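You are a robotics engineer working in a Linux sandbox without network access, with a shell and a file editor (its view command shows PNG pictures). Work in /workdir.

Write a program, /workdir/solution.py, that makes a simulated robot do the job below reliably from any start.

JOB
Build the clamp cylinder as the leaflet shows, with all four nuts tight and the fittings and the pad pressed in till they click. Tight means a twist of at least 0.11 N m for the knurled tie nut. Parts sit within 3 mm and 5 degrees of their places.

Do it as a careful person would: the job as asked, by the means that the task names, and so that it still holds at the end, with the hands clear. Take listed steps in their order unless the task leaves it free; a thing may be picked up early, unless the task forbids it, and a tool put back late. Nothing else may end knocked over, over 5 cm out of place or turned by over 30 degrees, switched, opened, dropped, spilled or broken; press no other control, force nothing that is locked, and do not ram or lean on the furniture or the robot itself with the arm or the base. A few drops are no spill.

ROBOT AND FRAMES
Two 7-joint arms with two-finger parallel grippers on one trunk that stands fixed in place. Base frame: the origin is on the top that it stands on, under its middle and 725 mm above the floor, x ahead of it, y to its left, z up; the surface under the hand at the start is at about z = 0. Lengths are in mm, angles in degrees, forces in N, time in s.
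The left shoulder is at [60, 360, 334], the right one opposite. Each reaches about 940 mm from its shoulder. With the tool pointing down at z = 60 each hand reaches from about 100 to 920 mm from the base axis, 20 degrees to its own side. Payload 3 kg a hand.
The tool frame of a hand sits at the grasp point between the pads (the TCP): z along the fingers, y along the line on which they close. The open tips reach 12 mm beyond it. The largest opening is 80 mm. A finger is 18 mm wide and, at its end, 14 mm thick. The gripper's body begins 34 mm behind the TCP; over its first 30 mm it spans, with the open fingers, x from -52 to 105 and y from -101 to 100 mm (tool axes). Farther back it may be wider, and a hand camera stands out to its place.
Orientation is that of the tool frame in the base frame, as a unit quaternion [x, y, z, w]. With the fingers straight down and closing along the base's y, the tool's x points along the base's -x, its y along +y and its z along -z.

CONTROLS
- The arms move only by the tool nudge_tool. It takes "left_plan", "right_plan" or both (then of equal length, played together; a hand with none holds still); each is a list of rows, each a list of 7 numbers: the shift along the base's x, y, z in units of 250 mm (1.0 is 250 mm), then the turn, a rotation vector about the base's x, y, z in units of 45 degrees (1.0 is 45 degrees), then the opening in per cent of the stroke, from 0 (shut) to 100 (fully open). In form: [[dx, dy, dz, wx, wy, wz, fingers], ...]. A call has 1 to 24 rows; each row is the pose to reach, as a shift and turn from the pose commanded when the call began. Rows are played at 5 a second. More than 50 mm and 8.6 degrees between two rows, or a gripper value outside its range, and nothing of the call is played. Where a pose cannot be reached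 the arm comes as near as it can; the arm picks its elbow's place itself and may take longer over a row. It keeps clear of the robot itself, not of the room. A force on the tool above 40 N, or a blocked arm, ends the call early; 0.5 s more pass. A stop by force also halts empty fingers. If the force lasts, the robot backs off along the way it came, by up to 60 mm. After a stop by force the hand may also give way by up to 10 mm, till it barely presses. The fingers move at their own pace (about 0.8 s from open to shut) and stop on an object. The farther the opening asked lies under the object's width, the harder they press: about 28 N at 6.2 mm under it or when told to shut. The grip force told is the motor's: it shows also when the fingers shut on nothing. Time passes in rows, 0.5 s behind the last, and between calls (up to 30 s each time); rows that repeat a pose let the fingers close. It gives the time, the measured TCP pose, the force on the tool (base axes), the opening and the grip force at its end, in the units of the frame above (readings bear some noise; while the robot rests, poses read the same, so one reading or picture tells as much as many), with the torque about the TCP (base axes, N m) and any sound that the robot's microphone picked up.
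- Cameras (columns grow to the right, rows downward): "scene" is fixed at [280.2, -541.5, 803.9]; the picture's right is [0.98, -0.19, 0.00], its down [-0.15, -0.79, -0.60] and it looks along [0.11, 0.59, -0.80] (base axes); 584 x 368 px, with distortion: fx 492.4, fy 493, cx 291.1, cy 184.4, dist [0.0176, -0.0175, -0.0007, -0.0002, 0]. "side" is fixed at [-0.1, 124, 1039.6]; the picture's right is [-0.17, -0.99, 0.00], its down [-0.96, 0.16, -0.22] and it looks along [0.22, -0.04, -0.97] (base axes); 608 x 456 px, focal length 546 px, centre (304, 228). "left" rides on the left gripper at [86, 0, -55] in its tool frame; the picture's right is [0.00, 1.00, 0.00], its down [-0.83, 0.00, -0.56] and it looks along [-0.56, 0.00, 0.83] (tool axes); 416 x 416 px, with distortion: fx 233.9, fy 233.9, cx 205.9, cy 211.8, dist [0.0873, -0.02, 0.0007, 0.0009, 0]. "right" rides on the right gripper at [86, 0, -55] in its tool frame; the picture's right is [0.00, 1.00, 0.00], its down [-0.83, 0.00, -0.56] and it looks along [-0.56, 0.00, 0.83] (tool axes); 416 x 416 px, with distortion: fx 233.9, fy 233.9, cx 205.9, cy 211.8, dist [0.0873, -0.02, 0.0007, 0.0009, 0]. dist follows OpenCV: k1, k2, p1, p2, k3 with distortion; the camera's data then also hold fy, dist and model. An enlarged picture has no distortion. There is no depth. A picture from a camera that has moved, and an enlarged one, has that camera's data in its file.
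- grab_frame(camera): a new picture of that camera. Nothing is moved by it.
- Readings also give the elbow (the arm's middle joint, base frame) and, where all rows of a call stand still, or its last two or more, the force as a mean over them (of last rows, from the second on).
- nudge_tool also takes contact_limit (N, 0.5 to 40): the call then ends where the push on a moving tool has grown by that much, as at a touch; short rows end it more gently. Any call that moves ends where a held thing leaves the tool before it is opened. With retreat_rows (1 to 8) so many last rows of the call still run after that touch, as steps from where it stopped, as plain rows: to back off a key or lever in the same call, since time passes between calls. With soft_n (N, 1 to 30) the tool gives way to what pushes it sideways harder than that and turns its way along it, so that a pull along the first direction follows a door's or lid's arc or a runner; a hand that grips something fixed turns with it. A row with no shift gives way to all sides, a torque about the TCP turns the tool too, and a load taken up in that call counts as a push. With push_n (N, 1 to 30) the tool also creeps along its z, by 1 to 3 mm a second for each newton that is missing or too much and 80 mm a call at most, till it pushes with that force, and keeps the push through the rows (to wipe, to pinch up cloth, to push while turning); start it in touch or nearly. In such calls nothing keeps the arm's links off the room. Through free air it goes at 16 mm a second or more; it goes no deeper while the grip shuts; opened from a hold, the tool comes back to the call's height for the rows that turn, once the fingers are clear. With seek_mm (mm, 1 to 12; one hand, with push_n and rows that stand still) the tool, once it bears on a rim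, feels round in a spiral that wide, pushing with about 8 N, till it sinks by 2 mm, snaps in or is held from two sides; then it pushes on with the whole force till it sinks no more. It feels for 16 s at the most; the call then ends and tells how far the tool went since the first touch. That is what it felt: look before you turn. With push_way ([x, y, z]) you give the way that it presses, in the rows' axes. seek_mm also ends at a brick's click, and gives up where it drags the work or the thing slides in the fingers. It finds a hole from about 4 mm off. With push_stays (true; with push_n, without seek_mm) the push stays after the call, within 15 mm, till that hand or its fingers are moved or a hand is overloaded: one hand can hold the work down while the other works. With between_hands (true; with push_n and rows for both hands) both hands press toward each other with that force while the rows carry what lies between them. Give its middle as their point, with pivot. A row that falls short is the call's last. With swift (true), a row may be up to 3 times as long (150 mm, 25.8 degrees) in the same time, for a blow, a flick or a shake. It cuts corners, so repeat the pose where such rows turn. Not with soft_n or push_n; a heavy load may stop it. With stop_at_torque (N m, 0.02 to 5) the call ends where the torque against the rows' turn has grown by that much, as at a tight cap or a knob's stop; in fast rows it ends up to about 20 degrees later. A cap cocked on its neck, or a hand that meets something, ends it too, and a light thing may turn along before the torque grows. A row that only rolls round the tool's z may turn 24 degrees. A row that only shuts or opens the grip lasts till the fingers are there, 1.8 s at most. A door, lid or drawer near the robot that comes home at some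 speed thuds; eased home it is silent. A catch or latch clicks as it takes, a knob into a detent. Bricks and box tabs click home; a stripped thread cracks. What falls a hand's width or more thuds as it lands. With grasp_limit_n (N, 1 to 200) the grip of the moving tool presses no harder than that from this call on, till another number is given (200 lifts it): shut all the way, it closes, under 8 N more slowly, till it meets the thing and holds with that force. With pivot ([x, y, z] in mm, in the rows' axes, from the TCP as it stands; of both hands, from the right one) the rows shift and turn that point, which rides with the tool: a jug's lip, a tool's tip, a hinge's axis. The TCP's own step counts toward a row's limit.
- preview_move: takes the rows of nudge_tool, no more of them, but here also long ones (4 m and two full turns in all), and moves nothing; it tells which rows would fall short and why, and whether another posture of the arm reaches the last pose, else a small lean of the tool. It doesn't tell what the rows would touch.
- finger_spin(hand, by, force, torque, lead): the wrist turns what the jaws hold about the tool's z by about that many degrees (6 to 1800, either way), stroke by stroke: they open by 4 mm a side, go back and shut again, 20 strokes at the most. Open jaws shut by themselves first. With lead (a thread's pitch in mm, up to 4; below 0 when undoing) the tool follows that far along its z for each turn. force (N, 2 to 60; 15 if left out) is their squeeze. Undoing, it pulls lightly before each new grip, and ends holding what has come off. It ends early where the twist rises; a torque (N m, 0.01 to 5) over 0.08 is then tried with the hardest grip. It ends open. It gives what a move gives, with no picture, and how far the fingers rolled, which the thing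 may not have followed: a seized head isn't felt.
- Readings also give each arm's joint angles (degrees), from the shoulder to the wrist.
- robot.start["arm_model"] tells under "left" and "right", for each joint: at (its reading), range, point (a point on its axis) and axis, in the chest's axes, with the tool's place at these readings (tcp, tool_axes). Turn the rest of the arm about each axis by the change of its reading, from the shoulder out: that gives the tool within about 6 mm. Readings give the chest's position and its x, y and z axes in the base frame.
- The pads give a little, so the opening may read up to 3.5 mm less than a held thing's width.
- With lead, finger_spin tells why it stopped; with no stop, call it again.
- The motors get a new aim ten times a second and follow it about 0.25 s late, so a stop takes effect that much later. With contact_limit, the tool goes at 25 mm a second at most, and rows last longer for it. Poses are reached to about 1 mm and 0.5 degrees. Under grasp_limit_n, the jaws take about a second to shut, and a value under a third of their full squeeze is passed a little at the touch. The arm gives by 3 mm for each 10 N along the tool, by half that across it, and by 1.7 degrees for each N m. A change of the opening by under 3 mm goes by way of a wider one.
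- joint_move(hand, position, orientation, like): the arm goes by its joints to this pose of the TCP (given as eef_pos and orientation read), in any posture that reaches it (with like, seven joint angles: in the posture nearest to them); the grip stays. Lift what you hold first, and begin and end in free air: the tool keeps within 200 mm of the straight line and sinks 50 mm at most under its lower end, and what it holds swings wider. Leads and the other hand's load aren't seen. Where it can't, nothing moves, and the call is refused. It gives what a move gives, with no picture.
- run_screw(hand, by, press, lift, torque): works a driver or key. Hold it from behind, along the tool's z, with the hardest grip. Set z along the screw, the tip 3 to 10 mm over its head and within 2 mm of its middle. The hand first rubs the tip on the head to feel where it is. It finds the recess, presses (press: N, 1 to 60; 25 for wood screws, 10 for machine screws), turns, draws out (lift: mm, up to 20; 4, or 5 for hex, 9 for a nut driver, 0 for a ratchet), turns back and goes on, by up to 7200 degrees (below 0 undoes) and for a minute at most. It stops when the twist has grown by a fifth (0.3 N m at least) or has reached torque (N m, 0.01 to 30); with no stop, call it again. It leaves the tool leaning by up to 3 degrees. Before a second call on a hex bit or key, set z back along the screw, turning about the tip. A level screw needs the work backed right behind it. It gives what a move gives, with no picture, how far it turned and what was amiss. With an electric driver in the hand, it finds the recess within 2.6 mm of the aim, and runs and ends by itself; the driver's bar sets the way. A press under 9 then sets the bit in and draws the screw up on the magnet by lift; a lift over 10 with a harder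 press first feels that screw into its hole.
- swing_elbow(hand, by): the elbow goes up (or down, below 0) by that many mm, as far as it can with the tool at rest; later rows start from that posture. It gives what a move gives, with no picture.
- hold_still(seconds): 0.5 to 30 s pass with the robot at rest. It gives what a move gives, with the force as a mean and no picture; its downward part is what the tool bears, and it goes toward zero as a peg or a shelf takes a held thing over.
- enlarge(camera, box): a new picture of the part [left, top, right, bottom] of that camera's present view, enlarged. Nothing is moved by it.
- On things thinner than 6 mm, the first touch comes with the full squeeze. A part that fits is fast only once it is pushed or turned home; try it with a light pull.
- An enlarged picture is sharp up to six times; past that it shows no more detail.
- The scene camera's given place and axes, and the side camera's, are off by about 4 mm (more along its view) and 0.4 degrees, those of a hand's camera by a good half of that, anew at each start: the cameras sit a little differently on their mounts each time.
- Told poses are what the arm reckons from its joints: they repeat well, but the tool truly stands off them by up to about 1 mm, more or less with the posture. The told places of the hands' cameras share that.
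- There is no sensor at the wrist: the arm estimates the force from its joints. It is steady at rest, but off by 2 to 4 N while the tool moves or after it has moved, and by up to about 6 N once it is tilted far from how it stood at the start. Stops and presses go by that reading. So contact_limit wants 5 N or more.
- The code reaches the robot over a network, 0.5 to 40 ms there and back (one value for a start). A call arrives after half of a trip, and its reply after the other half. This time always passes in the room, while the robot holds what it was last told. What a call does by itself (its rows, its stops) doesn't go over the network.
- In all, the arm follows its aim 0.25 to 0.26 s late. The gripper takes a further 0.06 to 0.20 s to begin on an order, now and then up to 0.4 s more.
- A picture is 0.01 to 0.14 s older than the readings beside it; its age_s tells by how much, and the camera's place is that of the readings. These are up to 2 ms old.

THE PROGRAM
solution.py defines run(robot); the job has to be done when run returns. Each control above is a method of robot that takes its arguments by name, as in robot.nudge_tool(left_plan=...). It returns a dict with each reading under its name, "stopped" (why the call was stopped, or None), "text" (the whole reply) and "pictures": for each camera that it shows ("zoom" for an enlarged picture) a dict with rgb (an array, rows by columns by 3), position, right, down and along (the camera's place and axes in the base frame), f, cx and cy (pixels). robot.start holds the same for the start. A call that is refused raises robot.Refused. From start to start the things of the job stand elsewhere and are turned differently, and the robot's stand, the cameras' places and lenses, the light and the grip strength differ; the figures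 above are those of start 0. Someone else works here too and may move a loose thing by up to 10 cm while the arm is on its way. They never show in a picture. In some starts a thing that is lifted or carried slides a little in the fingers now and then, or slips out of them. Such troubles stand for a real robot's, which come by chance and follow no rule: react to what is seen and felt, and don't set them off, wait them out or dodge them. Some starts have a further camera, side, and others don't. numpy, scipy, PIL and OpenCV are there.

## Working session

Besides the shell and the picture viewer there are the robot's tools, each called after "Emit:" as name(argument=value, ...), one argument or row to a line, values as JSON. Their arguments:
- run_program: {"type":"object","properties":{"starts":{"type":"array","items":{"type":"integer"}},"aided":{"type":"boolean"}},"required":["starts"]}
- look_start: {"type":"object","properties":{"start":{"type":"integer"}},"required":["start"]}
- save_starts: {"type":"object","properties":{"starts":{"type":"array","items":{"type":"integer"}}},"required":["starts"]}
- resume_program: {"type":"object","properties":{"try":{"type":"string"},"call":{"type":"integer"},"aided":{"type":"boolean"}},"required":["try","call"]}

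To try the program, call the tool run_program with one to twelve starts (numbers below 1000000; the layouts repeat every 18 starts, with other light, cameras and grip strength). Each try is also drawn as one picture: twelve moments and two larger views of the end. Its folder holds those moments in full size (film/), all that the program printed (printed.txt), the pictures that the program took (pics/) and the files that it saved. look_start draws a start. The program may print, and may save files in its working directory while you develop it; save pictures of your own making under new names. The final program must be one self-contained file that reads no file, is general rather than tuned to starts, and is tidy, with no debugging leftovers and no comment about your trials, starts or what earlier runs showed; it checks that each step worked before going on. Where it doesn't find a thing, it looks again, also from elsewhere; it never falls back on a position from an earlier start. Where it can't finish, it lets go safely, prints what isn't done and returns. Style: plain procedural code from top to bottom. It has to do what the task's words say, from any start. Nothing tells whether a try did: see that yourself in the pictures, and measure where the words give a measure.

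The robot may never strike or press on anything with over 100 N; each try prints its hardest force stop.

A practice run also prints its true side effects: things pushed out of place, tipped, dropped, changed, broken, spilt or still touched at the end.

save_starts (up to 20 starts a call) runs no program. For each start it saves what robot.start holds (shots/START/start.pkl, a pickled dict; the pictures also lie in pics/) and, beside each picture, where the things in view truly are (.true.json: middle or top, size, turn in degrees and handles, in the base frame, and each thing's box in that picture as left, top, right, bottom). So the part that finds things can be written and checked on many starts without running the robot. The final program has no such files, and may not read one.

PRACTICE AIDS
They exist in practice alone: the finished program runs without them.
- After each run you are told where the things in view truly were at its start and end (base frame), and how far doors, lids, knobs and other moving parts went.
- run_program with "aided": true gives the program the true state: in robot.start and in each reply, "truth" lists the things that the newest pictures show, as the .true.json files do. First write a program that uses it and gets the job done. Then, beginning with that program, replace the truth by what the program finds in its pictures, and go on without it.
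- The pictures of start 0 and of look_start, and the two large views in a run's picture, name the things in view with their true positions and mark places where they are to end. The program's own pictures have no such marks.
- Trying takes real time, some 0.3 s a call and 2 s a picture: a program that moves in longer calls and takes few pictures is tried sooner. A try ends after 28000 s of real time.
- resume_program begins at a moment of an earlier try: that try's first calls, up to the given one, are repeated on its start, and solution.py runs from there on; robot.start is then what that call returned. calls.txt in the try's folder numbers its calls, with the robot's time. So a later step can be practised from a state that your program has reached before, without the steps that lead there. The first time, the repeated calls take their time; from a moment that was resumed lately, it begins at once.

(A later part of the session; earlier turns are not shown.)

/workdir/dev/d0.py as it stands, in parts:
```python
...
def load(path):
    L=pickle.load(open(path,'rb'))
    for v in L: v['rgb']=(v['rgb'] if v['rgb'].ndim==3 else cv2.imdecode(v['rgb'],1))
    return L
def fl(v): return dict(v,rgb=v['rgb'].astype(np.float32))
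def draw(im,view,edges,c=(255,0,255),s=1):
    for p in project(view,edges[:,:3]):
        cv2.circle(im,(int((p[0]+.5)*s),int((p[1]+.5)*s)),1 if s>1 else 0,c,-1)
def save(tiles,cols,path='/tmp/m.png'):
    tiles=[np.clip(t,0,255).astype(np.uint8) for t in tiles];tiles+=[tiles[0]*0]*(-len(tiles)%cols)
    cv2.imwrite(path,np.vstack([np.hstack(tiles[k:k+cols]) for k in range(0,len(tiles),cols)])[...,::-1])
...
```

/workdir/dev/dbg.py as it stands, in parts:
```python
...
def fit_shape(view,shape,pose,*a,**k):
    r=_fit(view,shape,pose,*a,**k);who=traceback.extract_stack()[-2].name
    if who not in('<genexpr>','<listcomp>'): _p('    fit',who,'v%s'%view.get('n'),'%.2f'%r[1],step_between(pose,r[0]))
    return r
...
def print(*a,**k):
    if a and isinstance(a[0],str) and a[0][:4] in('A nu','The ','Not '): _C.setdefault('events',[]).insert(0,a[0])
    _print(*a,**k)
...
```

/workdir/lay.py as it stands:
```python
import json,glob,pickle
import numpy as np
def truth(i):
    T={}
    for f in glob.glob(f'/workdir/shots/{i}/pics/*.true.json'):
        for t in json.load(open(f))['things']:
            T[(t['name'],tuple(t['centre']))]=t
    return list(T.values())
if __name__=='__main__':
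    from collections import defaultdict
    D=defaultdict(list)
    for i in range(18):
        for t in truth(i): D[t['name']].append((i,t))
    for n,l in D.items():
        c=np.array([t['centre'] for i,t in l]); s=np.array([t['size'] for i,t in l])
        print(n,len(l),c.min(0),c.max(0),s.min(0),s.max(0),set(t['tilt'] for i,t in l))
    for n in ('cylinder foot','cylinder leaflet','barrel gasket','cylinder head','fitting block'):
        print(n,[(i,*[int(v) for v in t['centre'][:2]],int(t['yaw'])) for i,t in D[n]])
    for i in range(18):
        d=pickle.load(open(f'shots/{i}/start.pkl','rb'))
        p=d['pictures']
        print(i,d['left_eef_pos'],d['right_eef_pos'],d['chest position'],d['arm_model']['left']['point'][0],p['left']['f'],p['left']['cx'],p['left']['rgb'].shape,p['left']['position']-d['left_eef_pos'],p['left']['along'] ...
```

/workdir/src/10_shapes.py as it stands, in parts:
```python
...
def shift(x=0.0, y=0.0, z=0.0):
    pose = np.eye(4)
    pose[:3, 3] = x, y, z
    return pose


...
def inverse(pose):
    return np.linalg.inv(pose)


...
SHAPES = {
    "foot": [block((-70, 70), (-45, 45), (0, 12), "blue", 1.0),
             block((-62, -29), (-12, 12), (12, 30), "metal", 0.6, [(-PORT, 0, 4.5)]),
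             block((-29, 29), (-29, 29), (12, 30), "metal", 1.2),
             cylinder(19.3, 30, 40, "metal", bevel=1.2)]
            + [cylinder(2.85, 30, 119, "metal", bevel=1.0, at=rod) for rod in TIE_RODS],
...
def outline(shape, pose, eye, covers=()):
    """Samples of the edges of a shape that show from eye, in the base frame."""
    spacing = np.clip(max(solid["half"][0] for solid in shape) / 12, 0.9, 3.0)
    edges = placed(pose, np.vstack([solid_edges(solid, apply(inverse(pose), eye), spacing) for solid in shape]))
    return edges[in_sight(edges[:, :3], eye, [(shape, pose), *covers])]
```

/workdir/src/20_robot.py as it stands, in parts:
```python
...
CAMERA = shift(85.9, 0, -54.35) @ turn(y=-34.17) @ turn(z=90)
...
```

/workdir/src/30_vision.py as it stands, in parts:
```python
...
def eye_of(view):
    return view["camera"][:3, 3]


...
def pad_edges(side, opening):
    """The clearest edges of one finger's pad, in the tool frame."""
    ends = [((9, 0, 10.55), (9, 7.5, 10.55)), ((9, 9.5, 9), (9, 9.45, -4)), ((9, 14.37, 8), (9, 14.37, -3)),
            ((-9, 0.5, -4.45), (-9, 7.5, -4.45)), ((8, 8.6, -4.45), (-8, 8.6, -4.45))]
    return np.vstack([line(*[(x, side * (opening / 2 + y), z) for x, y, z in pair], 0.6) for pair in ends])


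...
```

```bash
cd /workdir && cat src/30_vision.py src/40_finding.py; cat dev/show.py
```

```text
# ---------------------------------------------------------------- pictures

def camera_pose(picture):
    pose = shift(*picture["position"])
    axes = np.array([picture["right"], picture["down"], picture["along"]]).T
    pose[:3, :3] = Rotation.from_matrix(axes).as_matrix()
    return pose


def take_view(cell, hand, box):
    """An enlarged picture of a hand's camera with its geometry, and what of the hand and its load covers it."""
    picture = ask(cell, "enlarge", camera=hand, box=[int(round(v)) for v in box])["pictures"]["zoom"]
    tool = camera_pose(picture) @ inverse(CAMERA)
    held = cell["held"][hand]
    return {"rgb": picture["rgb"].astype(np.float32), "f": picture["f"], "tool": tool,
            "centre": np.array([picture["cx"], picture["cy"]]) - 0.5, "camera": tool @ cell["mount"][hand],
            "hand": [(finger_shape(width(cell, hand)) + HAND_BODY[:1], tool)],
            "load": [(SHAPES[held["kind"]], tool @ held["pose"])] if held else [],
            "table": cell["table colour"].get(hand)}


def whole_view(cell, hand, tool):
    """The hand camera's geometry at a tool pose, without a picture."""
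    lens = cell["lens"][hand]
    return {"camera": tool @ cell["mount"][hand], "f": lens["f"], "rgb": lens["rgb"],
            "centre": np.array([lens["cx"], lens["cy"]])}


def look_at(cell, hand, points, margin):
    """A picture enlarged so that it shows these points with a margin round them."""
    whole = whole_view(cell, hand, tool_pose(cell, hand))
    size = np.array(whole["rgb"].shape[1::-1])
    around = np.reshape(points, (-1, 1, 3)) + margin * np.vstack([np.eye(3), -np.eye(3)])
    pixels = np.clip(project(whole, around.reshape(-1, 3)), 0, size)
    half = np.clip(np.ptp(pixels, axis=0).max() / 2, size.min() / 12, size.min() / 2)
    middle = np.clip((pixels.min(axis=0) + pixels.max(axis=0)) / 2, half, size - half)
    return take_view(cell, hand, [*middle - half, *middle + half])


def eye_of(view):
    return view["camera"][:3, 3]


def project(view, points):
    local = (points - eye_of(view)) @ view["camera"][:3, :3]
    return view["centre"] + view["f"] * local[..., :2] / np.maximum(local[..., 2:], 1.0)


def on_level(view, pixels, height):
    """Where the rays through pixels meet a level plane."""
    flat = (np.asarray(pixels) - view["centre"]) / view["f"]
    rays = flat @ view["camera"][:3, :2].T + view["camera"][:3, 2]
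    return eye_of(view) + rays * (height - eye_of(view)[2]) / np.minimum(rays[..., 2:], -0.05)


def pixels_per_mm(view, point):
    return view["f"] / max((point - eye_of(view)) @ view["camera"][:3, 2], 20.0)


def in_frame(view, pixels, margin=2):
    return ((pixels > margin) & (pixels < np.array(view["rgb"].shape[1::-1]) - 1 - margin)).all(axis=-1)


def sample(image, pixels):
    """Image values at a two-dimensional array of pixel places."""
    return cv2.remap(image, pixels.astype(np.float32), None, cv2.INTER_LINEAR, borderMode=cv2.BORDER_REPLICATE)


def blurred(view, blur):
    key = "blurred", round(blur, 1)
    if key not in view:
        view[key] = cv2.GaussianBlur(view["rgb"], (0, 0), key[1])
    return view[key]


# ---------------------------------------------------------------- fitting outlines

ON_TABLE = (20, 20, 0, 0, 0, 20)


def edge_pixels(view, edges):
    """Where edge samples lie in the picture, and the direction across each."""
    pixels = project(view, edges[:, :3])
    along = project(view, edges[:, :3] + 0.01 * edges[:, 3:]) - pixels
    return pixels, along[:, ::-1] * [1, -1] / (length(along)[:, None] + 1e-12)


def edge_strength(view, pixels, across, blur):
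    """From 0 to 1: how clearly an edge of the expected direction runs through each pixel."""
    image = blurred(view, blur)

    def change(way):
        return length(sample(image, pixels + blur * way) - sample(image, pixels - blur * way))

    excess = np.maximum(change(across) - 2 * change(across[..., ::-1] * [1, -1]) - 1.0, 0)
    return excess / (excess + 6.0) * in_frame(view, pixels)


def slide_to_edges(view, edges, reach, axes=np.eye(3)[:2]):
    """The shift along two axes, within reach, that lays the edges best on those of the picture, and its score."""
    edges = edges[::max(1, len(edges) // 120)]
    scale = pixels_per_mm(view, edges[:, :3].mean(axis=0))
    across = edge_pixels(view, edges)[1]
    pitch = max(reach / 10, 1 / scale)
    ticks = np.arange(-np.ceil(reach / pitch), np.ceil(reach / pitch) + 1) * pitch
    shifts = np.array(list(itertools.product(ticks, ticks))) @ axes
    pixels = project(view, edges[:, :3] + shifts[:, None])
    scores = edge_strength(view, pixels, across, max(1.0, round(1.4 * pitch * scale) / 2)).mean(axis=1)
    return shifts[scores.argmax()], scores.max()


def nearest_edges(view, edges, window):
    """For each edge sample: pixels across to the clearest edge nearby, and a weight."""
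    pixels, across = edge_pixels(view, edges)
    ticks = np.arange(-window - 1, window + 1.01, 0.25)
    profile = sample(blurred(view, 1.0), pixels[:, None] + ticks[:, None] * across[:, None])
    slope, ticks = length(profile[:, 8:] - profile[:, :-8]), ticks[4:-4]
    best = (slope * np.exp(-0.5 * (ticks / window) ** 2)).argmax(axis=1)
    near = np.clip(best[:, None] + np.arange(-6, 7), 0, len(ticks) - 1)
    peak = np.take_along_axis(slope, near, axis=1)
    top = peak.max(axis=1)
    mass = np.maximum(peak - 0.7 * top[:, None], 1e-9)
    usable = in_frame(view, pixels) & (best > 0) & (best < len(ticks) - 1)
    return (mass * ticks[near]).sum(axis=1) / mass.sum(axis=1), usable * np.clip((top - 4) / 25, 0, 1)


def settle_on_edges(seen, pose, freedom, windows=(6, 4, 3, 2, 2)):
    """Moves a pose till its edges lie on those of the pictures.

    seen holds pairs of a view and edge samples that ride with the pose; freedom tells how far
    the pose may be off along and about the base axes.
    """
    freedom = np.diag(freedom) if np.ndim(freedom) == 1 else freedom
    origin, total = pose[:3, 3], np.zeros(6)
    for window in windows:
        normal, pull = np.eye(6), -total
        step = freedom @ total
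        spin = turn(*step[3:])[:3, :3]
        for view, edges in seen:
            if len(edges) == 0:
                continue
            arms = (edges[:, :3] - origin) @ spin.T
            edges = np.hstack([origin + step[:3] + arms, edges[:, 3:] @ spin.T])
            miss, weight = nearest_edges(view, edges, window)
            pixels, across = edge_pixels(view, edges)
            motions = list(np.eye(3)) + [np.radians(np.cross(axis, arms)) for axis in np.eye(3)]
            slopes = np.array([((project(view, edges[:, :3] + 0.01 * motion) - pixels) * across).sum(axis=1)
                               for motion in motions]).T @ freedom * 100
            weight = 0.3 * weight / (1 + (2 * miss / window) ** 2) ** 2
            normal, pull = normal + (slopes.T * weight) @ slopes, pull + slopes.T @ (weight * miss)
        total = total + np.linalg.solve(normal, pull)
    return displaced(pose, freedom @ total)


def edge_lengths(view, edges):
    """How many mm of line in the picture each edge sample stands for."""
    places = project(view, edges[:, :3]) / pixels_per_mm(view, edges[0, :3])
    return 1 / np.maximum((4 - cdist(places, places)) / 16, 0).sum(axis=1)


def support(view, edges):
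    """From 0 to 1: how well the picture bears these edges out."""
    if len(edges) < 8:
        return 0.0
    (pixels, across), lengths = edge_pixels(view, edges), edge_lengths(view, edges)
    strength = edge_strength(view, pixels[None], across, max(1.0, 0.2 * pixels_per_mm(view, edges[0, :3])))[0]
    return float(strength @ lengths / max(in_frame(view, pixels) @ lengths, 0.7 * lengths.sum()))


def fit_shape(view, shape, pose, reach, freedom=ON_TABLE, covers=(), axes=np.eye(3)[:2]):
    """The pose near a guess at which a shape fits the picture, and the support for it."""
    edges = outline(shape, pose, eye_of(view), covers)
    if len(edges) < 8:
        return pose, 0.0
    if reach:
        pose = shift(*slide_to_edges(view, edges, reach, axes)[0]) @ pose
        edges = outline(shape, pose, eye_of(view), covers)
    wide = np.clip(0.8 * pixels_per_mm(view, pose[:3, 3]), 3, 8)
    for windows in ((wide, wide, wide, 0.7 * wide), (0.7 * wide, 0.6 * wide, 0.5 * wide, 0.5 * wide)):
        pose = settle_on_edges([(view, edges)], pose, freedom, windows)
        edges = outline(shape, pose, eye_of(view), covers)
    return pose, support(view, edges)


def fit_in_views(views, shape, pose, freedom, covers=()):
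    """The pose, very near a guess, that suits several pictures at once."""
    seen = [(view, outline(shape, pose, eye_of(view), [*view["hand"], *view["load"], *covers])) for view in views]
    return settle_on_edges(seen, pose, freedom, (8, 8, 6, 4, 3, 3))


def pad_edges(side, opening):
    """The clearest edges of one finger's pad, in the tool frame."""
    ends = [((9, 0, 10.55), (9, 7.5, 10.55)), ((9, 9.5, 9), (9, 9.45, -4)), ((9, 14.37, 8), (9, 14.37, -3)),
            ((-9, 0.5, -4.45), (-9, 7.5, -4.45)), ((8, 8.6, -4.45), (-8, 8.6, -4.45))]
    return np.vstack([line(*[(x, side * (opening / 2 + y), z) for x, y, z in pair], 0.6) for pair in ends])


def calibrate_camera(cell, hand):
    """Finds how the camera sits on the hand from where it sees the open fingers."""
    pads = [pad_edges(side, width(cell, hand)) for side in (-1, 1)]
    views = [dict(look_at(cell, hand, apply(tool_pose(cell, hand), edges[:, :3]), 9), camera=CAMERA)
             for edges in pads]
    slides = [slide_to_edges(view, edges, 8, CAMERA[:3, :2].T)[0] for view, edges in zip(views, pads)]
    apart = 2 * pads[1][:, 1].mean()
    first = np.mean(slides, axis=0)
    ray = np.vstack(pads)[:, :3].mean(axis=0) + first - CAMERA[:3, 3]
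    first += ray * (apart / (apart + slides[1][1] - slides[0][1]) - 1)
    seen = [(view, edges + np.r_[first, 0, 0, 0]) for view, edges in zip(views, pads)]
    seeming = settle_on_edges(seen, shift(*first), (3, 3, 3, 0.2, 0, 0.2), (8, 8, 6, 4, 3, 3))
    mount = inverse(seeming) @ CAMERA
    if min(support(dict(view, camera=mount), edges) for view, edges in zip(views, pads)) > 0.2:
        cell["mount"][hand] = mount


# ---------------------------------------------------------------- finding things

WELL_SEEN, CLEARLY_SEEN = 0.42, 0.52
STANDS = ("foot", "fitting block", "gasket rest")
LEAFLET_SLOPE = turn(y=-55.6)
ROUND_GASKET = [cylinder(26, 12, 17.5, "red", bore=19)]  # the band on the rest where the gasket's own edges show


def colour_mask(view, colour):
    """The pixels of one colour, judged against the table's. Metal shows by its edges alone."""
    tone = np.log((blurred(view, 0.8) + 4) / (view["table"] + 4))
    red, yellow, light = tone[..., 0] - tone[..., 1], tone[..., 1] - tone[..., 2], tone.mean(axis=2)
    plain = (abs(red) < 0.2) & (abs(yellow + 0.05) < 0.27)
    if colour == "metal":
        light = cv2.GaussianBlur(light, (0, 0), max(0.7, view["f"] / 700))
        contrast = cv2.morphologyEx(light, cv2.MORPH_GRADIENT, np.ones((3 + 2 * int(view["f"] / 600),) * 2))
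        return plain & (contrast > 0.11)
    return {"red": (red > 0.28) & (yellow < 0.1),
            "cyan": red < -0.33,
            "blue": yellow < -0.28,
            "yellow": yellow > 0.24,
            "wood": (red > 0.07) & (yellow > 0.05) & (yellow < 0.4),
            "black": plain & (light < np.median(light) - 0.42)}[colour]


def patches(view, colour):
    """Patches of a colour: the middle in pixels, its place at half a part's height and its radius."""
    mask = colour_mask(view, colour).astype(np.uint8)
    mask = cv2.morphologyEx(mask, cv2.MORPH_CLOSE, np.ones((5, 5) if colour in ("metal", "blue") else (3, 3)))
    found = []
    for contour in cv2.findContours(mask, cv2.RETR_LIST, cv2.CHAIN_APPROX_NONE)[0]:
        pixel, radius = cv2.minEnclosingCircle(contour)
        spot = on_level(view, pixel, 12)
        radius = (radius + 0.5) / pixels_per_mm(view, spot)
        if cv2.contourArea(contour, oriented=True) < -4 and 3.5 < radius < 130:
            found.append((np.array(pixel), spot, radius))
    return sorted(found, key=lambda patch: -patch[2])


def kinds_like(colour, radius):
    """The parts that can show as a patch of this colour and size."""
    return [kind for kind, shape in SHAPES.items() if shape[0]["colour"] == colour and kind != "gasket rest"
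            and 0.5 * shape[0]["half"].max() < radius < 1.5 * length(np.ptp(corners(shape), axis=0)) / 2 + 5]


def has_its_colour(view, kind, pose):
    """Whether a part's first solid, as far as the part itself leaves it in sight, shows in its own colour."""
    solid = SHAPES[kind][0]
    grid = np.array(list(itertools.product(np.linspace(-0.9, 0.9, 7), repeat=3)))
    points = apply(pose, solid["middle"] + grid * solid["half"])
    points = points[distance_to([solid], pose, points) < 0]
    shown = in_sight(points, eye_of(view), [(SHAPES[kind][1:], pose), *view["hand"]])
    if solid["colour"] == "metal" or shown.mean() < 0.2:
        return True
    share = sample(colour_mask(view, solid["colour"]).astype(np.float32), project(view, points[shown])[None]).mean()
    return share > (0.5 if solid["colour"] == "black" else 0.2)


def spun(pose, about, angle):
    return shift(*about) @ turn(z=angle) @ shift(*-about) @ pose


def search_pose(view, shape, guesses, reach, covers):
    """Guesses, each slid to where it fits best, with their scores, the best first."""
    slid = []
    for pose in guesses:
        edges = outline(shape, pose, eye_of(view), covers)
        step, score = slide_to_edges(view, edges, reach) if len(edges) > 8 else (np.zeros(3), 0)
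        slid.append((shift(*step) @ pose, score))
    return sorted(slid, key=lambda pair: -pair[1])


def fit_resting(view, shape, resting, pixel, covers):
    """The best pose and its support for a shape that rests in a given way with its first solid near a pixel."""
    middle = shape[0]["middle"]
    spot = on_level(view, pixel, apply(resting, middle)[2])
    pose = shift(*spot - apply(resting, middle)) @ resting
    reach = 22 if shape[0]["colour"] == "metal" else 5 + shape[0]["half"].max() / 4
    if shape[0]["round"] and abs(resting[2, 2]) > 0.9:
        guesses = search_pose(view, shape, [pose], reach, covers)
    else:
        guesses = search_pose(view, shape, [spun(pose, spot, a) for a in range(0, 360, 15)], reach, covers)[:2]
        guesses += [(spun(pose, apply(pose, middle), 180), score) for pose, score in guesses]
        for step in (5, 1.7):
            guesses = [search_pose(view, shape, [spun(pose, apply(pose, middle), a) for a in (-step, 0, step)],
                                   reach * step / 10, covers)[0] for pose, _ in guesses]
    return max((fit_shape(view, shape, pose, 3, covers=covers) for pose, _ in guesses), key=lambda pair: pair[1])


def evidence(view, shape, pose, borne_out, covers):
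    """Grows with the length of the edges that a fit explains, so that fuller explanations win."""
    return (borne_out - 0.3) * edge_lengths(view, outline(shape, pose, eye_of(view), covers)).sum()


def pad_way_round(view, pose):
    """The pad's pose with its socket toward the camera if the picture shows a socket, else away from it."""
    toward, away = sorted((pose, pose @ end_for_end("pad")), key=lambda pose: length(eye_of(view) - pose[:3, 3]))
    return toward if support(view, placed(toward, circle(0, 0, 0.7, PAD_SOCKET, 1))) > 0.09 else away


def nut_way_round(cell, pose):
    """A nut's ends look alike. It is taken to point as it last did at that place, or else upward."""
    last = cell["last seen"].get("nut", shift())
    way = last[:3, 2] * (length((last - pose)[:2, 3]) < 60) + [0, 0, 0.3]
    return max((pose, pose @ end_for_end("nut")), key=lambda pose: pose[:3, 2] @ way)


def levels_under(cell, view, pixel):
    """The heights of the known surfaces on which a part that shows at a pixel may lie."""
    tops = [(solid["middle"][2] + solid["half"][2], solid, thing["pose"]) for thing in cell["things"]
            if thing["kind"] in STANDS for solid in shape_of(cell, thing["kind"]) if not solid["round"]]
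    levels = set()
    for top, solid, pose in sorted(tops, key=lambda entry: -entry[0]):
        beyond = (abs(apply(inverse(pose), on_level(view, pixel, top + 7)) - solid["middle"]) - solid["half"])[:2].max()
        if beyond < 4:
            levels.add(top)
        if beyond < -4:
            return levels
    return levels | {0}


def recognise(cell, view, kinds, pixel, levels):
    """The thing of one of these kinds that shows at a pixel, or None."""
    covers, fits = view["hand"] + view["load"], []
    firm = surroundings(cell, *[thing for thing in cell["things"] if thing["support"] < CLEARLY_SEEN])
    for on_side, kind, level in itertools.product((False, True), kinds, levels):
        shape = shape_of(cell, kind)
        needed = WELL_SEEN + 0.12 * (on_side and shape[0]["colour"] in ("metal", "black"))
        if on_side and any(thing["support"] > 0.66 and lean(thing["pose"]) < 45 for _, thing in fits):
            break
        for resting in resting_poses(kind):
            if (abs(resting[2, 2]) < 0.9) == on_side:
                pose, borne_out = fit_resting(view, shape, shift(z=level) @ resting, pixel, covers)
                if borne_out > needed and has_its_colour(view, kind, pose):
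                    if borne_out > 0.7 or kind in STANDS or gaps(shape, [pose], firm)[0] > -3:
                        thing = {"kind": kind, "pose": pose, "support": borne_out}
                        fits.append((evidence(view, shape, pose, borne_out, covers), thing))
    return max(fits, key=lambda fit: fit[0])[1] if fits else None


def right_way_round(cell, view, kind, pose):
    """Of the poses that a kind's first block cannot tell apart, the one that suits the blocks beside or on it best."""
    shape, covers = shape_of(cell, kind), view["hand"] + view["load"]
    marks, square = shape[1:2], shape[0]["half"][0] == shape[0]["half"][1]
    if kind == "gasket rest":
        marks, covers = shape[1:], covers + [(ROUND_GASKET, pose)]
    return max((pose @ turn(z=angle) for angle in range(0, 360, 90 if square else 180)),
               key=lambda pose: support(view, outline(marks, pose, eye_of(view), [(shape, pose), *covers])))


def check_heading(cell, hand, thing):
    """Takes a picture that shows on which side the head has its lug, or the foot its port."""
    if thing["kind"] in ("head", "foot") and abs(thing["pose"][2, 2]) > 0.9:
        view = look_at(cell, hand, thing["pose"][:3, 3] + [0, 0, 20], 80)
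        thing["pose"] = right_way_round(cell, view, thing["kind"], thing["pose"])


def find_rest(cell, view, pixel):
    """Looks for the gasket's rest under the gasket that shows at a pixel, and tells whether it is there."""
    kind = "gasket rest"
    spot = shift(*on_level(view, pixel, height_of(kind) + 2)[:2])
    covers = view["hand"] + [(ROUND_GASKET, spot)]
    pose = search_pose(view, SHAPES[kind], [spot @ turn(z=angle) for angle in range(0, 90, 3)], 8, covers)[0][0]
    pose, borne_out = fit_shape(view, SHAPES[kind], right_way_round(cell, view, kind, pose), 2, covers=covers)
    if borne_out > max([0.8 * WELL_SEEN] + [old["support"] - 0.15 for old in things_of(cell, kind)]):
        note(cell, {"kind": kind, "pose": right_way_round(cell, view, kind, pose), "support": borne_out})
    return any(length((rest["pose"] - spot)[:2, 3]) < 10 for rest in things_of(cell, kind))


def find_leaflet(view):
    """The leaflet as a thing, from its blue panel and the lines between its panels."""
    lines = [line((x, -205, 0), (x, 205, 0), 8) for x in (0, 94, 179)]
    lines += [line((8, y, 0), (240, y, 0), 8) for y in (-208, -102, 0, 102, 208)]
    lines, panel = np.vstack(lines), apply(LEAFLET_SLOPE, [42, -153, 0])
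    ground = [(42 + x, -153 + y, 0) for x in (-17, 17) for y in (-33, 33)]
    blue = colour_mask(view, "blue").astype(np.float32)
    best = {"kind": "leaflet", "pose": None, "support": 0.0}
    for pixel, _, radius in patches(view, "blue"):
        for yaw in range(-30, 31, 2) if 35 < radius < 85 else ():
            pose = shift(*on_level(view, pixel, panel[2])) @ turn(z=yaw) @ shift(*-panel) @ LEAFLET_SLOPE
            edges = placed(pose, lines)
            edges = edges[in_frame(view, project(view, edges[:, :3]))]
            if len(edges) > len(lines) / 2:
                step, score = slide_to_edges(view, edges, 20)
                pose = shift(*step) @ pose
                if score > best["support"] and sample(blue, project(view, apply(pose, ground))[None]).min() > 0.4:
                    best.update(pose=pose, support=score)
    return best


def things_of(cell, kind):
    """The listed things of a kind, those that stand and are well seen first."""
    things = [thing for thing in cell["things"] if thing["kind"] == kind]
    return sorted(things, key=lambda thing: -thing["support"] - 0.3 * abs(thing["pose"][2, 2]))


def loose_count(cell, kind):
    """How many things of a kind are neither built in nor in a hand."""
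    used = sum(part["kind"] == kind for part in [*cell["built"], *cell["held"].values()] if part)
    return (len(TIE_RODS) if kind == "nut" else 1) - used


def is_missing(cell, kind):
    return len(things_of(cell, kind)) < loose_count(cell, kind)


def forget(cell, thing):
    cell["things"] = [other for other in cell["things"] if other is not thing]
    cell["last seen"][thing["kind"]] = thing["pose"]


def note(cell, thing):
    """Lists a thing. Of the large ones only the newest is kept, and nothing that would lie inside it."""
    if thing["kind"] in ("leaflet", *STANDS):
        cell["things"] = [other for other in cell["things"] if other["kind"] != thing["kind"]
                          and distance_to(SHAPES[thing["kind"]], thing["pose"], other["pose"][:3, 3] + [0, 0, 5]) > -4]
    for kind, spot in cell["mistaken"]:
        thing["support"] -= 0.1 * (kind == thing["kind"] and length(spot - thing["pose"][:3, 3]) < 25)
    cell["things"] = cell["things"] + [thing]


def shape_of(cell, kind):
    """A kind's shape; that of the foot takes in the parts built onto it."""
    built = cell["built"] if kind == "foot" else []
    return SHAPES[kind] + [solid for part in built for solid in moved(SHAPES[part["kind"]], part["at"])]


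def surroundings(cell, *left_out):
    """Pairs of shape and pose for all that stands on or by the table, the robot's post first."""
    bases = [(ARM_BASE, shift(*arm["point"][0, :2])) for arm in cell["arm"].values()]
    things = [thing for thing in cell["things"] if all(thing is not other for other in left_out)]
    return [(POST, shift()), (WALL, shift())] + bases + [(shape_of(cell, thing["kind"]), thing["pose"]) for thing in things]


def accounted_for(cell, view, spot, colour, on_stands):
    """Whether the ray to a patch meets the hand or something known. With on_stands, these count by their colour only."""
    stands = [thing for thing in cell["things"] if on_stands and thing["kind"] in STANDS]
    known = [([solid for solid in shape_of(cell, thing["kind"]) if solid["colour"] == colour], thing["pose"])
             for thing in stands] + view["hand"] + view["load"] + surroundings(cell, *stands)
    ray = spot + np.linspace(-0.03, 0.9, 200)[:, None] * (eye_of(view) - spot)
    return any(distance_to([dict(solid, bore=0) for solid in shape], pose, ray).min() < 4 for shape, pose in known)


def still_there(cell, view, thing):
    """False if the picture shows the thing's place well, but not the thing."""
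    shape, pose = shape_of(cell, thing["kind"]), thing["pose"]
    covers = view["hand"] + view["load"] + view["other arm"] + surroundings(cell, thing)
    edges = outline(shape, pose, eye_of(view))
    points = edges[::len(edges) // 40 + 1, :3]
    if not in_frame(view, project(view, points)).all() or in_sight(points, eye_of(view), covers).mean() < 0.9:
        return True
    coloured, score = has_its_colour(view, thing["kind"], pose), slide_to_edges(view, edges, 4)[1]
    if shape[0]["colour"] != "metal" and shape[0]["half"][0] < 20:
        return score > (0.15 if coloured else 0.5)
    return score > 0.27


def examine(cell, hand, spot, kinds):
    """Takes a closer look at a patch and lists what it finds there."""
    size = max(length(corners(SHAPES[kind]) - SHAPES[kind][0]["middle"]).max() for kind in kinds)
    view = look_at(cell, hand, spot, 14 + 1.1 * size)
    pixel = project(view, spot)
    on_rest = "gasket" in kinds and find_rest(cell, view, pixel)
    thing = recognise(cell, view, kinds, pixel, [height_of("gasket rest")] if on_rest else levels_under(cell, view, pixel))
    if thing:
        if thing["kind"] == "pad":
            thing["pose"] = pad_way_round(view, thing["pose"])
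        if thing["kind"] == "nut":
            thing["pose"] = nut_way_round(cell, thing["pose"])
        check_heading(cell, hand, thing)
        note(cell, thing)


def scan(cell, hand, near=None, wanted=None):
    """Brings the list of things up to date with what a hand's camera sees, or with that near one spot.

    A wanted kind is looked for on top of other things too.
    """
    whole = take_view(cell, hand, [0, 0, *cell["lens"][hand]["rgb"].shape[1::-1]])
    whole["other arm"] = arm_obstacles(cell, other_hand(hand), joints(cell, other_hand(hand)))
    if whole["table"] is None:
        whole["table"] = cell["table colour"][hand] = np.median(whole["rgb"][:240].reshape(-1, 3), axis=0)
    if near is None:
        leaflet = find_leaflet(whole)
        if leaflet["support"] > max([0.36] + [old["support"] - 0.05 for old in things_of(cell, "leaflet")]):
            note(cell, leaflet)

    def matters(spot):
        within = length(spot[:2] - eye_of(whole)[:2]) < 1.5 * eye_of(whole)[2] and 0 < spot[0] < FARTHEST - 20
        return within and (near is None or length(spot[:2] - near[:2]) < 140)

    for thing in cell["things"]:
        if thing["kind"] not in ("leaflet", "gasket rest") and matters(thing["pose"][:3, 3]):
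            if not still_there(cell, whole, thing):
                forget(cell, thing)
    for colour in ("blue", "wood", "red", "cyan", "yellow", "metal", "black"):
        for pixel, spot, radius in patches(whole, colour):
            kinds = [kind for kind in kinds_like(colour, radius) if loose_count(cell, kind)]
            if kinds and matters(spot):
                if not accounted_for(cell, whole, spot, colour, False):
                    examine(cell, hand, spot, kinds)
                elif wanted in kinds and not accounted_for(cell, whole, spot, colour, True):
                    examine(cell, hand, spot, [wanted])


# show.py run n n n: logged views with what recognise made of them
exec(open('/workdir/dev/d0.py').read())
import re
run=sys.argv[1];L=load('/workdir/runs/%s/log.pkl'%run);txt=open('/workdir/runs/%s/printed.txt'%run).read();T=[]
for n in map(int,sys.argv[2:]):
    v=L[n];im=v['rgb'].copy()
    m=re.search(r"recognise v%d .*-> \('([a-z ]+)', ([\d.]+), '\[([^\]]+)\] h(-?\d+) l(\d+)"%n,txt)
    if m:
        k=m[1];P=shift(*map(float,m[3].split()))@turn(z=float(m[4]))@turn(y=float(m[5])*(-1 if k=='head' else 1))
        draw(im,v,outline(SHAPES[k],P,eye_of(v),v['hand']))
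    cv2.putText(im,'%d %s'%(n,m and m[1]+' '+m[2]),(5,15),0,.5,(255,255,0));T.append(cv2.resize(im,(340,340),interpolation=cv2.INTER_AREA))
save(T,min(4,len(T)))
```

```bash
cd /workdir && cat dev/d0.py; grep -E "calibrate|barrel" runs/040_start126/printed.txt | grep -v "None\|add_part" | cut -c1-170 | head -30; python3 dev/show.py 040_start126 43 44 55 61 62 70
```

```text
import sys;sys.path.insert(0,'/workdir');sys.path.insert(0,'/workdir/dev')
import glob,pickle,time
exec(''.join(open(f).read() for f in sorted(glob.glob('/workdir/src/*.py'))))
from lay import truth
np.set_printoptions(precision=2,suppress=True,linewidth=200)
NAMES={'cylinder foot':'foot','barrel gasket':'gasket','cylinder barrel':'barrel','piston':'piston','buffer ring':'buffer ring','cylinder head':'head','rod bush':'bush','knurled tie nut':'nut','red air fitting':'red fitting','blue air fitting':'blue fitting','pressure pad':'pad','cylinder leaflet':'leaflet','fitting block':'fitting block','gasket rest':'gasket rest'}
def true_things(i):
    out=[]
    for t in truth(i%18):
        k=NAMES[t['name']];P=shift(*t['centre'][:2],t['foot_top_z'][0])@turn(z=t['yaw'])
        if k=='head': P=P@shift(-16.5)
        out.append((k,P,t))
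    return out
def load(path):
    L=pickle.load(open(path,'rb'))
    for v in L: v['rgb']=(v['rgb'] if v['rgb'].ndim==3 else cv2.imdecode(v['rgb'],1))
    return L
def fl(v): return dict(v,rgb=v['rgb'].astype(np.float32))
def draw(im,view,edges,c=(255,0,255),s=1):
    for p in project(view,edges[:,:3]):
        cv2.circle(im,(int((p[0]+.5)*s),int((p[1]+.5)*s)),1 if s>1 else 0,c,-1)
def save(tiles,cols,path='/tmp/m.png'):
    tiles=[np.clip(t,0,255).astype(np.uint8) for t in tiles];tiles+=[tiles[0]*0]*(-len(tiles)%cols)
    cv2.imwrite(path,np.vstack([np.hstack(tiles[k:k+cols]) for k in range(0,len(tiles),cols)])[...,::-1])
S18=[0,1,2,3,4,8,9,11,13,14,16,17]
   3.7   calibrate_camera [-0.6 -2.2  1.7 -0.1  0.   0. ] (1.7s)
   5.6   calibrate_camera [ 0.1 -0.5 -4.4  0.1 -0.   0.1] (2.0s)
   5.6   recognise v12 ['barrel', 'head'] [0] -> ('barrel', 0.63, '[235.2 372.3   0. ] h-2 l0') (8.4s)
   5.6   recognise v23 ['barrel', 'head'] [0] -> ('head', 0.88, '[ 245.5 -143.8   -0. ] h5 l0') (6.3s)
  84.2   forget barrel (0.0s)
  92.3   recognise v55 ['barrel', 'head'] [0] -> ('barrel', 0.65, '[240.1 371.7   0. ] h-9 l0') (4.7s)
 106.8   forget barrel (0.0s)
 115.1   recognise v70 ['barrel', 'head'] [0] -> ('barrel', 0.67, '[240.2 372.1   0. ] h9 l0') (1.6s)
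 248.7   forget barrel (0.0s)
 255.9   recognise v117 ['barrel', 'head'] [0] -> ('barrel', 0.67, '[239.9 371.9   0. ] h-11 l0') (2.0s)
 387.0   forget barrel (0.0s)
 387.0   recognise v152 ['barrel', 'head'] [0] -> ('barrel', 0.49, '[240.1 372.8   0. ] h13 l0') (4.3s)
 401.4   forget barrel (0.0s)
 409.4   recognise v167 ['barrel', 'head'] [0] -> ('barrel', 0.64, '[239.9 371.9   0. ] h7 l0') (4.1s)
 543.0   forget barrel (0.0s)
 550.4   recognise v215 ['barrel', 'head'] [0] -> ('barrel', 0.64, '[239.8 371.6   0. ] h10 l0') (2.8s)
 687.4   forget barrel (0.0s)
END t=1435 real=2347 built=13 ['84 barrel: the part is no longer where it was seen', '107 barrel: the part is no longer where it was seen', '249 barrel: the part is no lo
```

View /tmp/m.png

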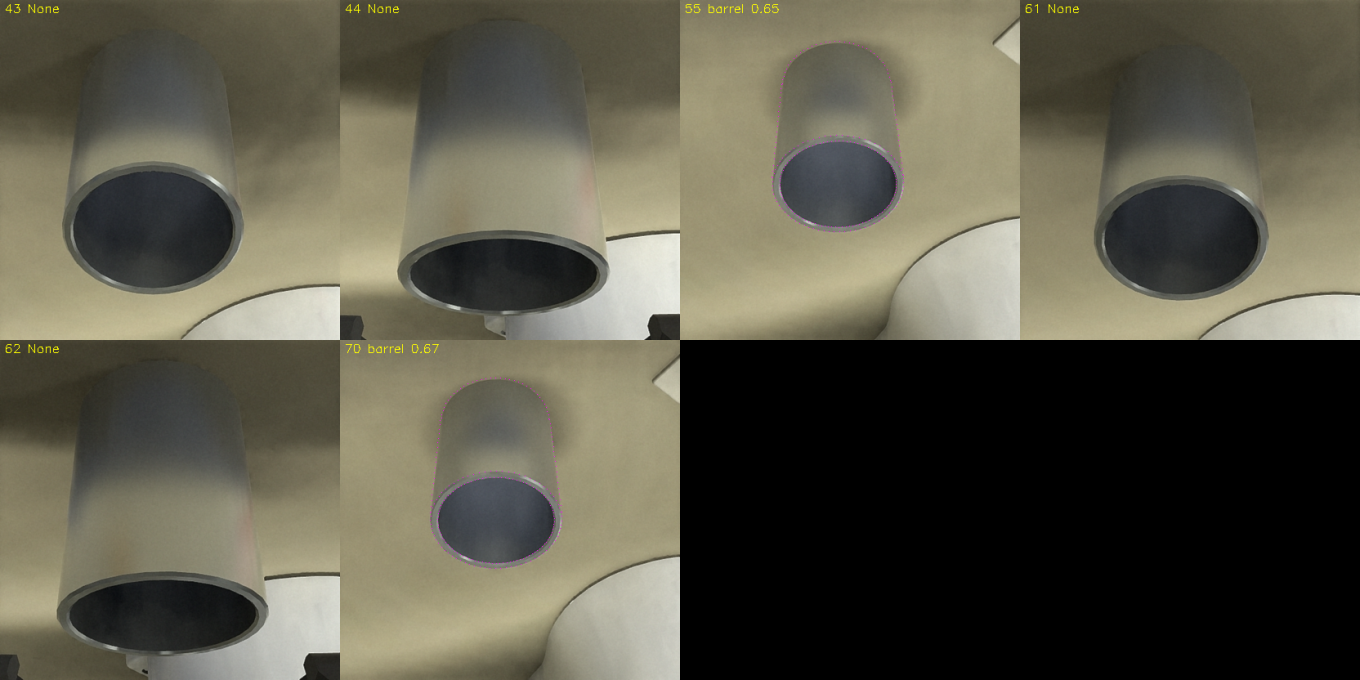

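```bash
cd /workdir && cat > dev/t18.py <<'EOF'
exec(open('/workdir/dev/d0.py').read())
L=load('/workdir/runs/040_start126/log.pkl');T=[]
P=shift(237,374,0)
for n in (43,44,55):
    v=fl(L[n])
    for cam in (v['camera'],v['tool']@CAMERA):
        w=dict(v,camera=cam);im=L[n]['rgb'].copy()
        draw(im,w,outline(SHAPES['barrel'],P,eye_of(w),w['hand']))
        r=fit_shape(w,SHAPES['barrel'],P,6,(20,20,0,0,0,5),w['hand']);r2=max((fit_shape(w,SHAPES['barrel'],shift(z=z)@P,6,(20,20,5,0,0,5),w['hand']) for z in (-4,-2,0,2,4)),key=lambda r:r[1])
        print(n,v['side'],r[0][:3,3],round(r[1],2),r2[0][:3,3],round(r2[1],2))
        draw(im,w,outline(SHAPES['barrel'],r[0],eye_of(w),w['hand']),(0,255,0))
        T.append(cv2.resize(im,(480,480),interpolation=cv2.INTER_AREA))
for n in (2,3):
    v=fl(L[n]);im=L[n]['rgb'].copy();print(v['side'],v['by'])
    m=inverse(L[44]['tool'])@L[44]['camera']
    for side in (-1,1):
        draw(im,dict(v,camera=m),pad_edges(side,80),(0,255,0))
        draw(im,dict(v,camera=CAMERA),pad_edges(side,80))
    T.append(cv2.resize(im,(480,480),interpolation=cv2.INTER_AREA))
save([T[i] for i in (0,2,6,7)],2)
EOF
python3 dev/t18.py; grep -E "fit_in_views|lower want|line_up" runs/040_start126/printed.txt | cut -c1-120 | awk '$1>680' | head -50
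```

```text
43 right [239.89 372.19   0.  ] 0.49 [238.81 372.9   -1.31] 0.6
43 right [239.11 370.63   0.  ] 0.61 [239.13 370.62   0.02] 0.61
44 right [242.4  370.49   0.  ] 0.38 [238.28 373.38  -2.25] 0.53
44 right [240.   370.44   0.  ] 0.47 [238.82 370.86  -0.81] 0.53
55 right [240.06 371.64   0.  ] 0.65 [238.89 372.24  -1.35] 0.69
55 right [238.17 370.38   0.  ] 0.7 [238.42 370.23   0.3 ] 0.7
left ['keep_trying', 'get_ready', 'g', 'calibrate_camera', 'look_at']
left ['keep_trying', 'get_ready', 'g', 'calibrate_camera', 'look_at']
 680.5   fit_in_views ('[238.  373.2   0. ] h-20 l0', array([-0.3,  0.1,  0. ,  0. ,  0. ,  0.1])) (0.0s)
 684.0   fit_in_views ('[237.5 373.4   0. ] h-18 l0', array([-0.2, -0.2,  0. ,  0. ,  0. ,  1.4])) (0.0s)
 691.2   fit_in_views ('[329.6 105.   -0.4] h33 l0', array([0.2, 0.1, 0.1, 0. , 0. , 0. ])) (0.0s)
 692.8   fit_in_views ('[329.7 105.3  -0.8] h33 l0', array([ 0.2,  0. , -0.2,  0. ,  0. ,  0.1])) (0.0s)
 693.7   line_up [329.7 105.3  33.2] h33 l0 (9.0s)
 701.4   lower want 0.0 got 0.7 off [-0.4  0.4] (8.6s)
 704.1   fit_in_views ('[329.4 105.5  -1.1] h33 l0', array([ 0.1, -0. , -0. ,  0. ,  0. ,  0. ])) (0.0s)
 714.3   fit_in_views ('[342.9 416.4   0. ] h-130 l0', array([ 0.1, -0.1,  0. ,  0. ,  0. ,  0. ])) (0.0s)
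 716.1   fit_in_views ('[343.  416.6   0. ] h-130 l0', array([-0. , -0.1,  0. ,  0. ,  0. ,  0. ])) (0.0s)
 724.4   fit_in_views ('[329.5 104.6  -1.7] h32 l0', array([ 0. ,  0.3, -0.7,  0. ,  0. , -0.1])) (0.0s)
 726.0   fit_in_views ('[329.5 104.7  -1.3] h33 l0', array([-0.1, -0. , -0.3,  0. ,  0. ,  0. ])) (0.1s)
 726.0   fit_in_views ('[330.1 104.6  32.7] h33 l0', array([ 0.6, -0.2,  0. ,  0. ,  0. , -0. ])) (0.0s)
 727.0   line_up [330.1 104.6  38.7] h123 l0 (11.3s)
 734.1   lower want 0.0 got 1.8 off [-0.   0.5] (11.9s)
 736.6   fit_in_views ('[329.4 105.3  -1.7] h33 l0', array([ 0.1, -0.1, -0.1,  0. ,  0. , -0.1])) (0.0s)
 740.9   fit_in_views ('[175.9  25.8   0. ] h179 l0', array([-0., -0.,  0.,  0.,  0., -0.])) (0.0s)
 742.9   fit_in_views ('[176.9  26.2   0. ] h179 l0', array([-0., -0.,  0.,  0.,  0., -0.])) (0.0s)
 749.8   fit_in_views ('[329.7 105.1  -1.4] h33 l0', array([ 0.1,  0. , -0. ,  0. ,  0. , -0.1])) (0.0s)
 751.4   fit_in_views ('[329.7 105.   -1.6] h33 l0', array([ 0. ,  0.2, -0.3,  0. ,  0. ,  0. ])) (0.1s)
 751.4   fit_in_views ('[330.6 104.6  38.4] h33 l0', array([ 0.9, -0.4,  0. ,  0. ,  0. , -0. ])) (0.0s)
 752.4   line_up [330.6 104.6  54.4] h123 l0 (8.9s)
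 756.6   lower want 39.0 got 39.0 off [ 0.2 -0. ] (6.3s)
 759.3   fit_in_views ('[329.7 105.1  -1.7] h33 l0', array([-0. ,  0.2, -0.3,  0. ,  0. , -0.1])) (0.0s)
 779.5   fit_in_views ('[ 242.1 -143.3   -0. ] h5 l0', array([0. , 0. , 0. , 0. , 0. , 0.1])) (0.0s)
 784.3   fit_in_views ('[ 242.2 -143.2   -0. ] h5 l0', array([-0.1, -0.1,  0. ,  0. ,  0. , -0.1])) (0.0s)
 791.6   fit_in_views ('[327.5 105.3   0.6] h33 l0', array([-0.3, -0.3,  0.5,  0. ,  0. , -0. ])) (0.0s)
 793.2   fit_in_views ('[327.7 105.4   0.1] h33 l0', array([-0. ,  0.1,  0.1,  0. ,  0. ,  0.1])) (0.1s)
 794.2   line_up [327.7 105.4  90.1] h33 l0 (10.1s)
 798.9   lower want 0.0 got -0.4 off [ 0.2 -0.3] (6.1s)
 801.9   fit_in_views ('[327.5 105.6   0. ] h33 l0', array([ 0.1,  0. , -0. ,  0. ,  0. , -0. ])) (0.0s)
 807.4   fit_in_views ('[ 187.3 -208.6    0. ] h-10 l0', array([-0.,  0.,  0.,  0.,  0., -0.])) (0.0s)
 809.4   fit_in_views ('[ 187.3 -208.4    0. ] h-10 l0', array([ 0. , -0.1,  0. ,  0. ,  0. ,  0. ])) (0.0s)
 816.8   fit_in_views ('[327.8 105.6  -0. ] h33 l0', array([ 0.4,  0.1, -0.7,  0. ,  0. , -0.1])) (0.1s)
 818.5   fit_in_views ('[327.8 105.6  -0. ] h33 l0', array([ 0.3,  0.1, -0.3,  0. ,  0. , -0.1])) (0.1s)
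 818.5   fit_in_views ('[327.8 105.7  40. ] h33 l0', array([ 0.1,  0.1,  0. ,  0. ,  0. , -0. ])) (0.0s)
 819.6   line_up [327.8 105.7  98. ] h33 l0 (9.6s)
 828.6   lower want 0.0 got 0.2 off [-0.7 -1.6] (21.9s)
 831.4   fit_in_views ('[327.6 105.2  -0.3] h33 l0', array([ 0.2,  0.1, -0.3,  0. ,  0. , -0. ])) (0.1s)
 847.6   fit_in_views ('[208.7  78.8   0. ] h20 l0', array([ 0., -0.,  0.,  0.,  0.,  0.])) (0.0s)
 850.1   fit_in_views ('[208.1  78.5   0. ] h20 l0', array([ 0.1,  0. ,  0. ,  0. ,  0. , -0. ])) (0.0s)
 857.4   fit_in_views ('[329.5 105.   -1.3] h33 l0', array([-0. ,  0. ,  0.1,  0. ,  0. ,  0. ])) (0.1s)
 859.1   fit_in_views ('[329.4 105.   -1.4] h33 l0', array([ 0.1, -0. ,  0. ,  0. ,  0. , -0.1])) (0.1s)
 860.2   line_up [335.8 134.  114.6] h73 l0 (11.6s)
 861.8   lower want 0.0 got 0.9 off [-0.5  0.2] (3.2s)
 863.9   fit_in_views ('[329.4 105.   -1.3] h33 l0', array([ 0. , -0. ,  0. ,  0. ,  0. , -0.1])) (0.1s)
 865.9   fit_in_views ('[329.6 105.   -1.6] h33 l0', array([ 0. ,  0. , -0. ,  0. ,  0. , -0.1])) (0.1s)
 867.3   fit_in_views ('[329.5 104.9  -1.6] h33 l0', array([ 0.1,  0. ,  0. ,  0. ,  0. , -0. ])) (0.1s)
 952.2   fit_in_views ('[154.4 114.    0. ] h20 l0', array([ 0., -0.,  0.,  0.,  0., -0.])) (0.0s)
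 954.3   fit_in_views ('[154.5 113.7   0. ] h20 l0', array([ 0. ,  0.2,  0. ,  0. ,  0. , -0. ])) (0.0s)
 961.1   fit_in_views ('[329.3 107.1  -1. ] h32 l0', array([ 0. ,  0.1, -0.2,  0. ,  0. ,  0. ])) (0.1s)
```

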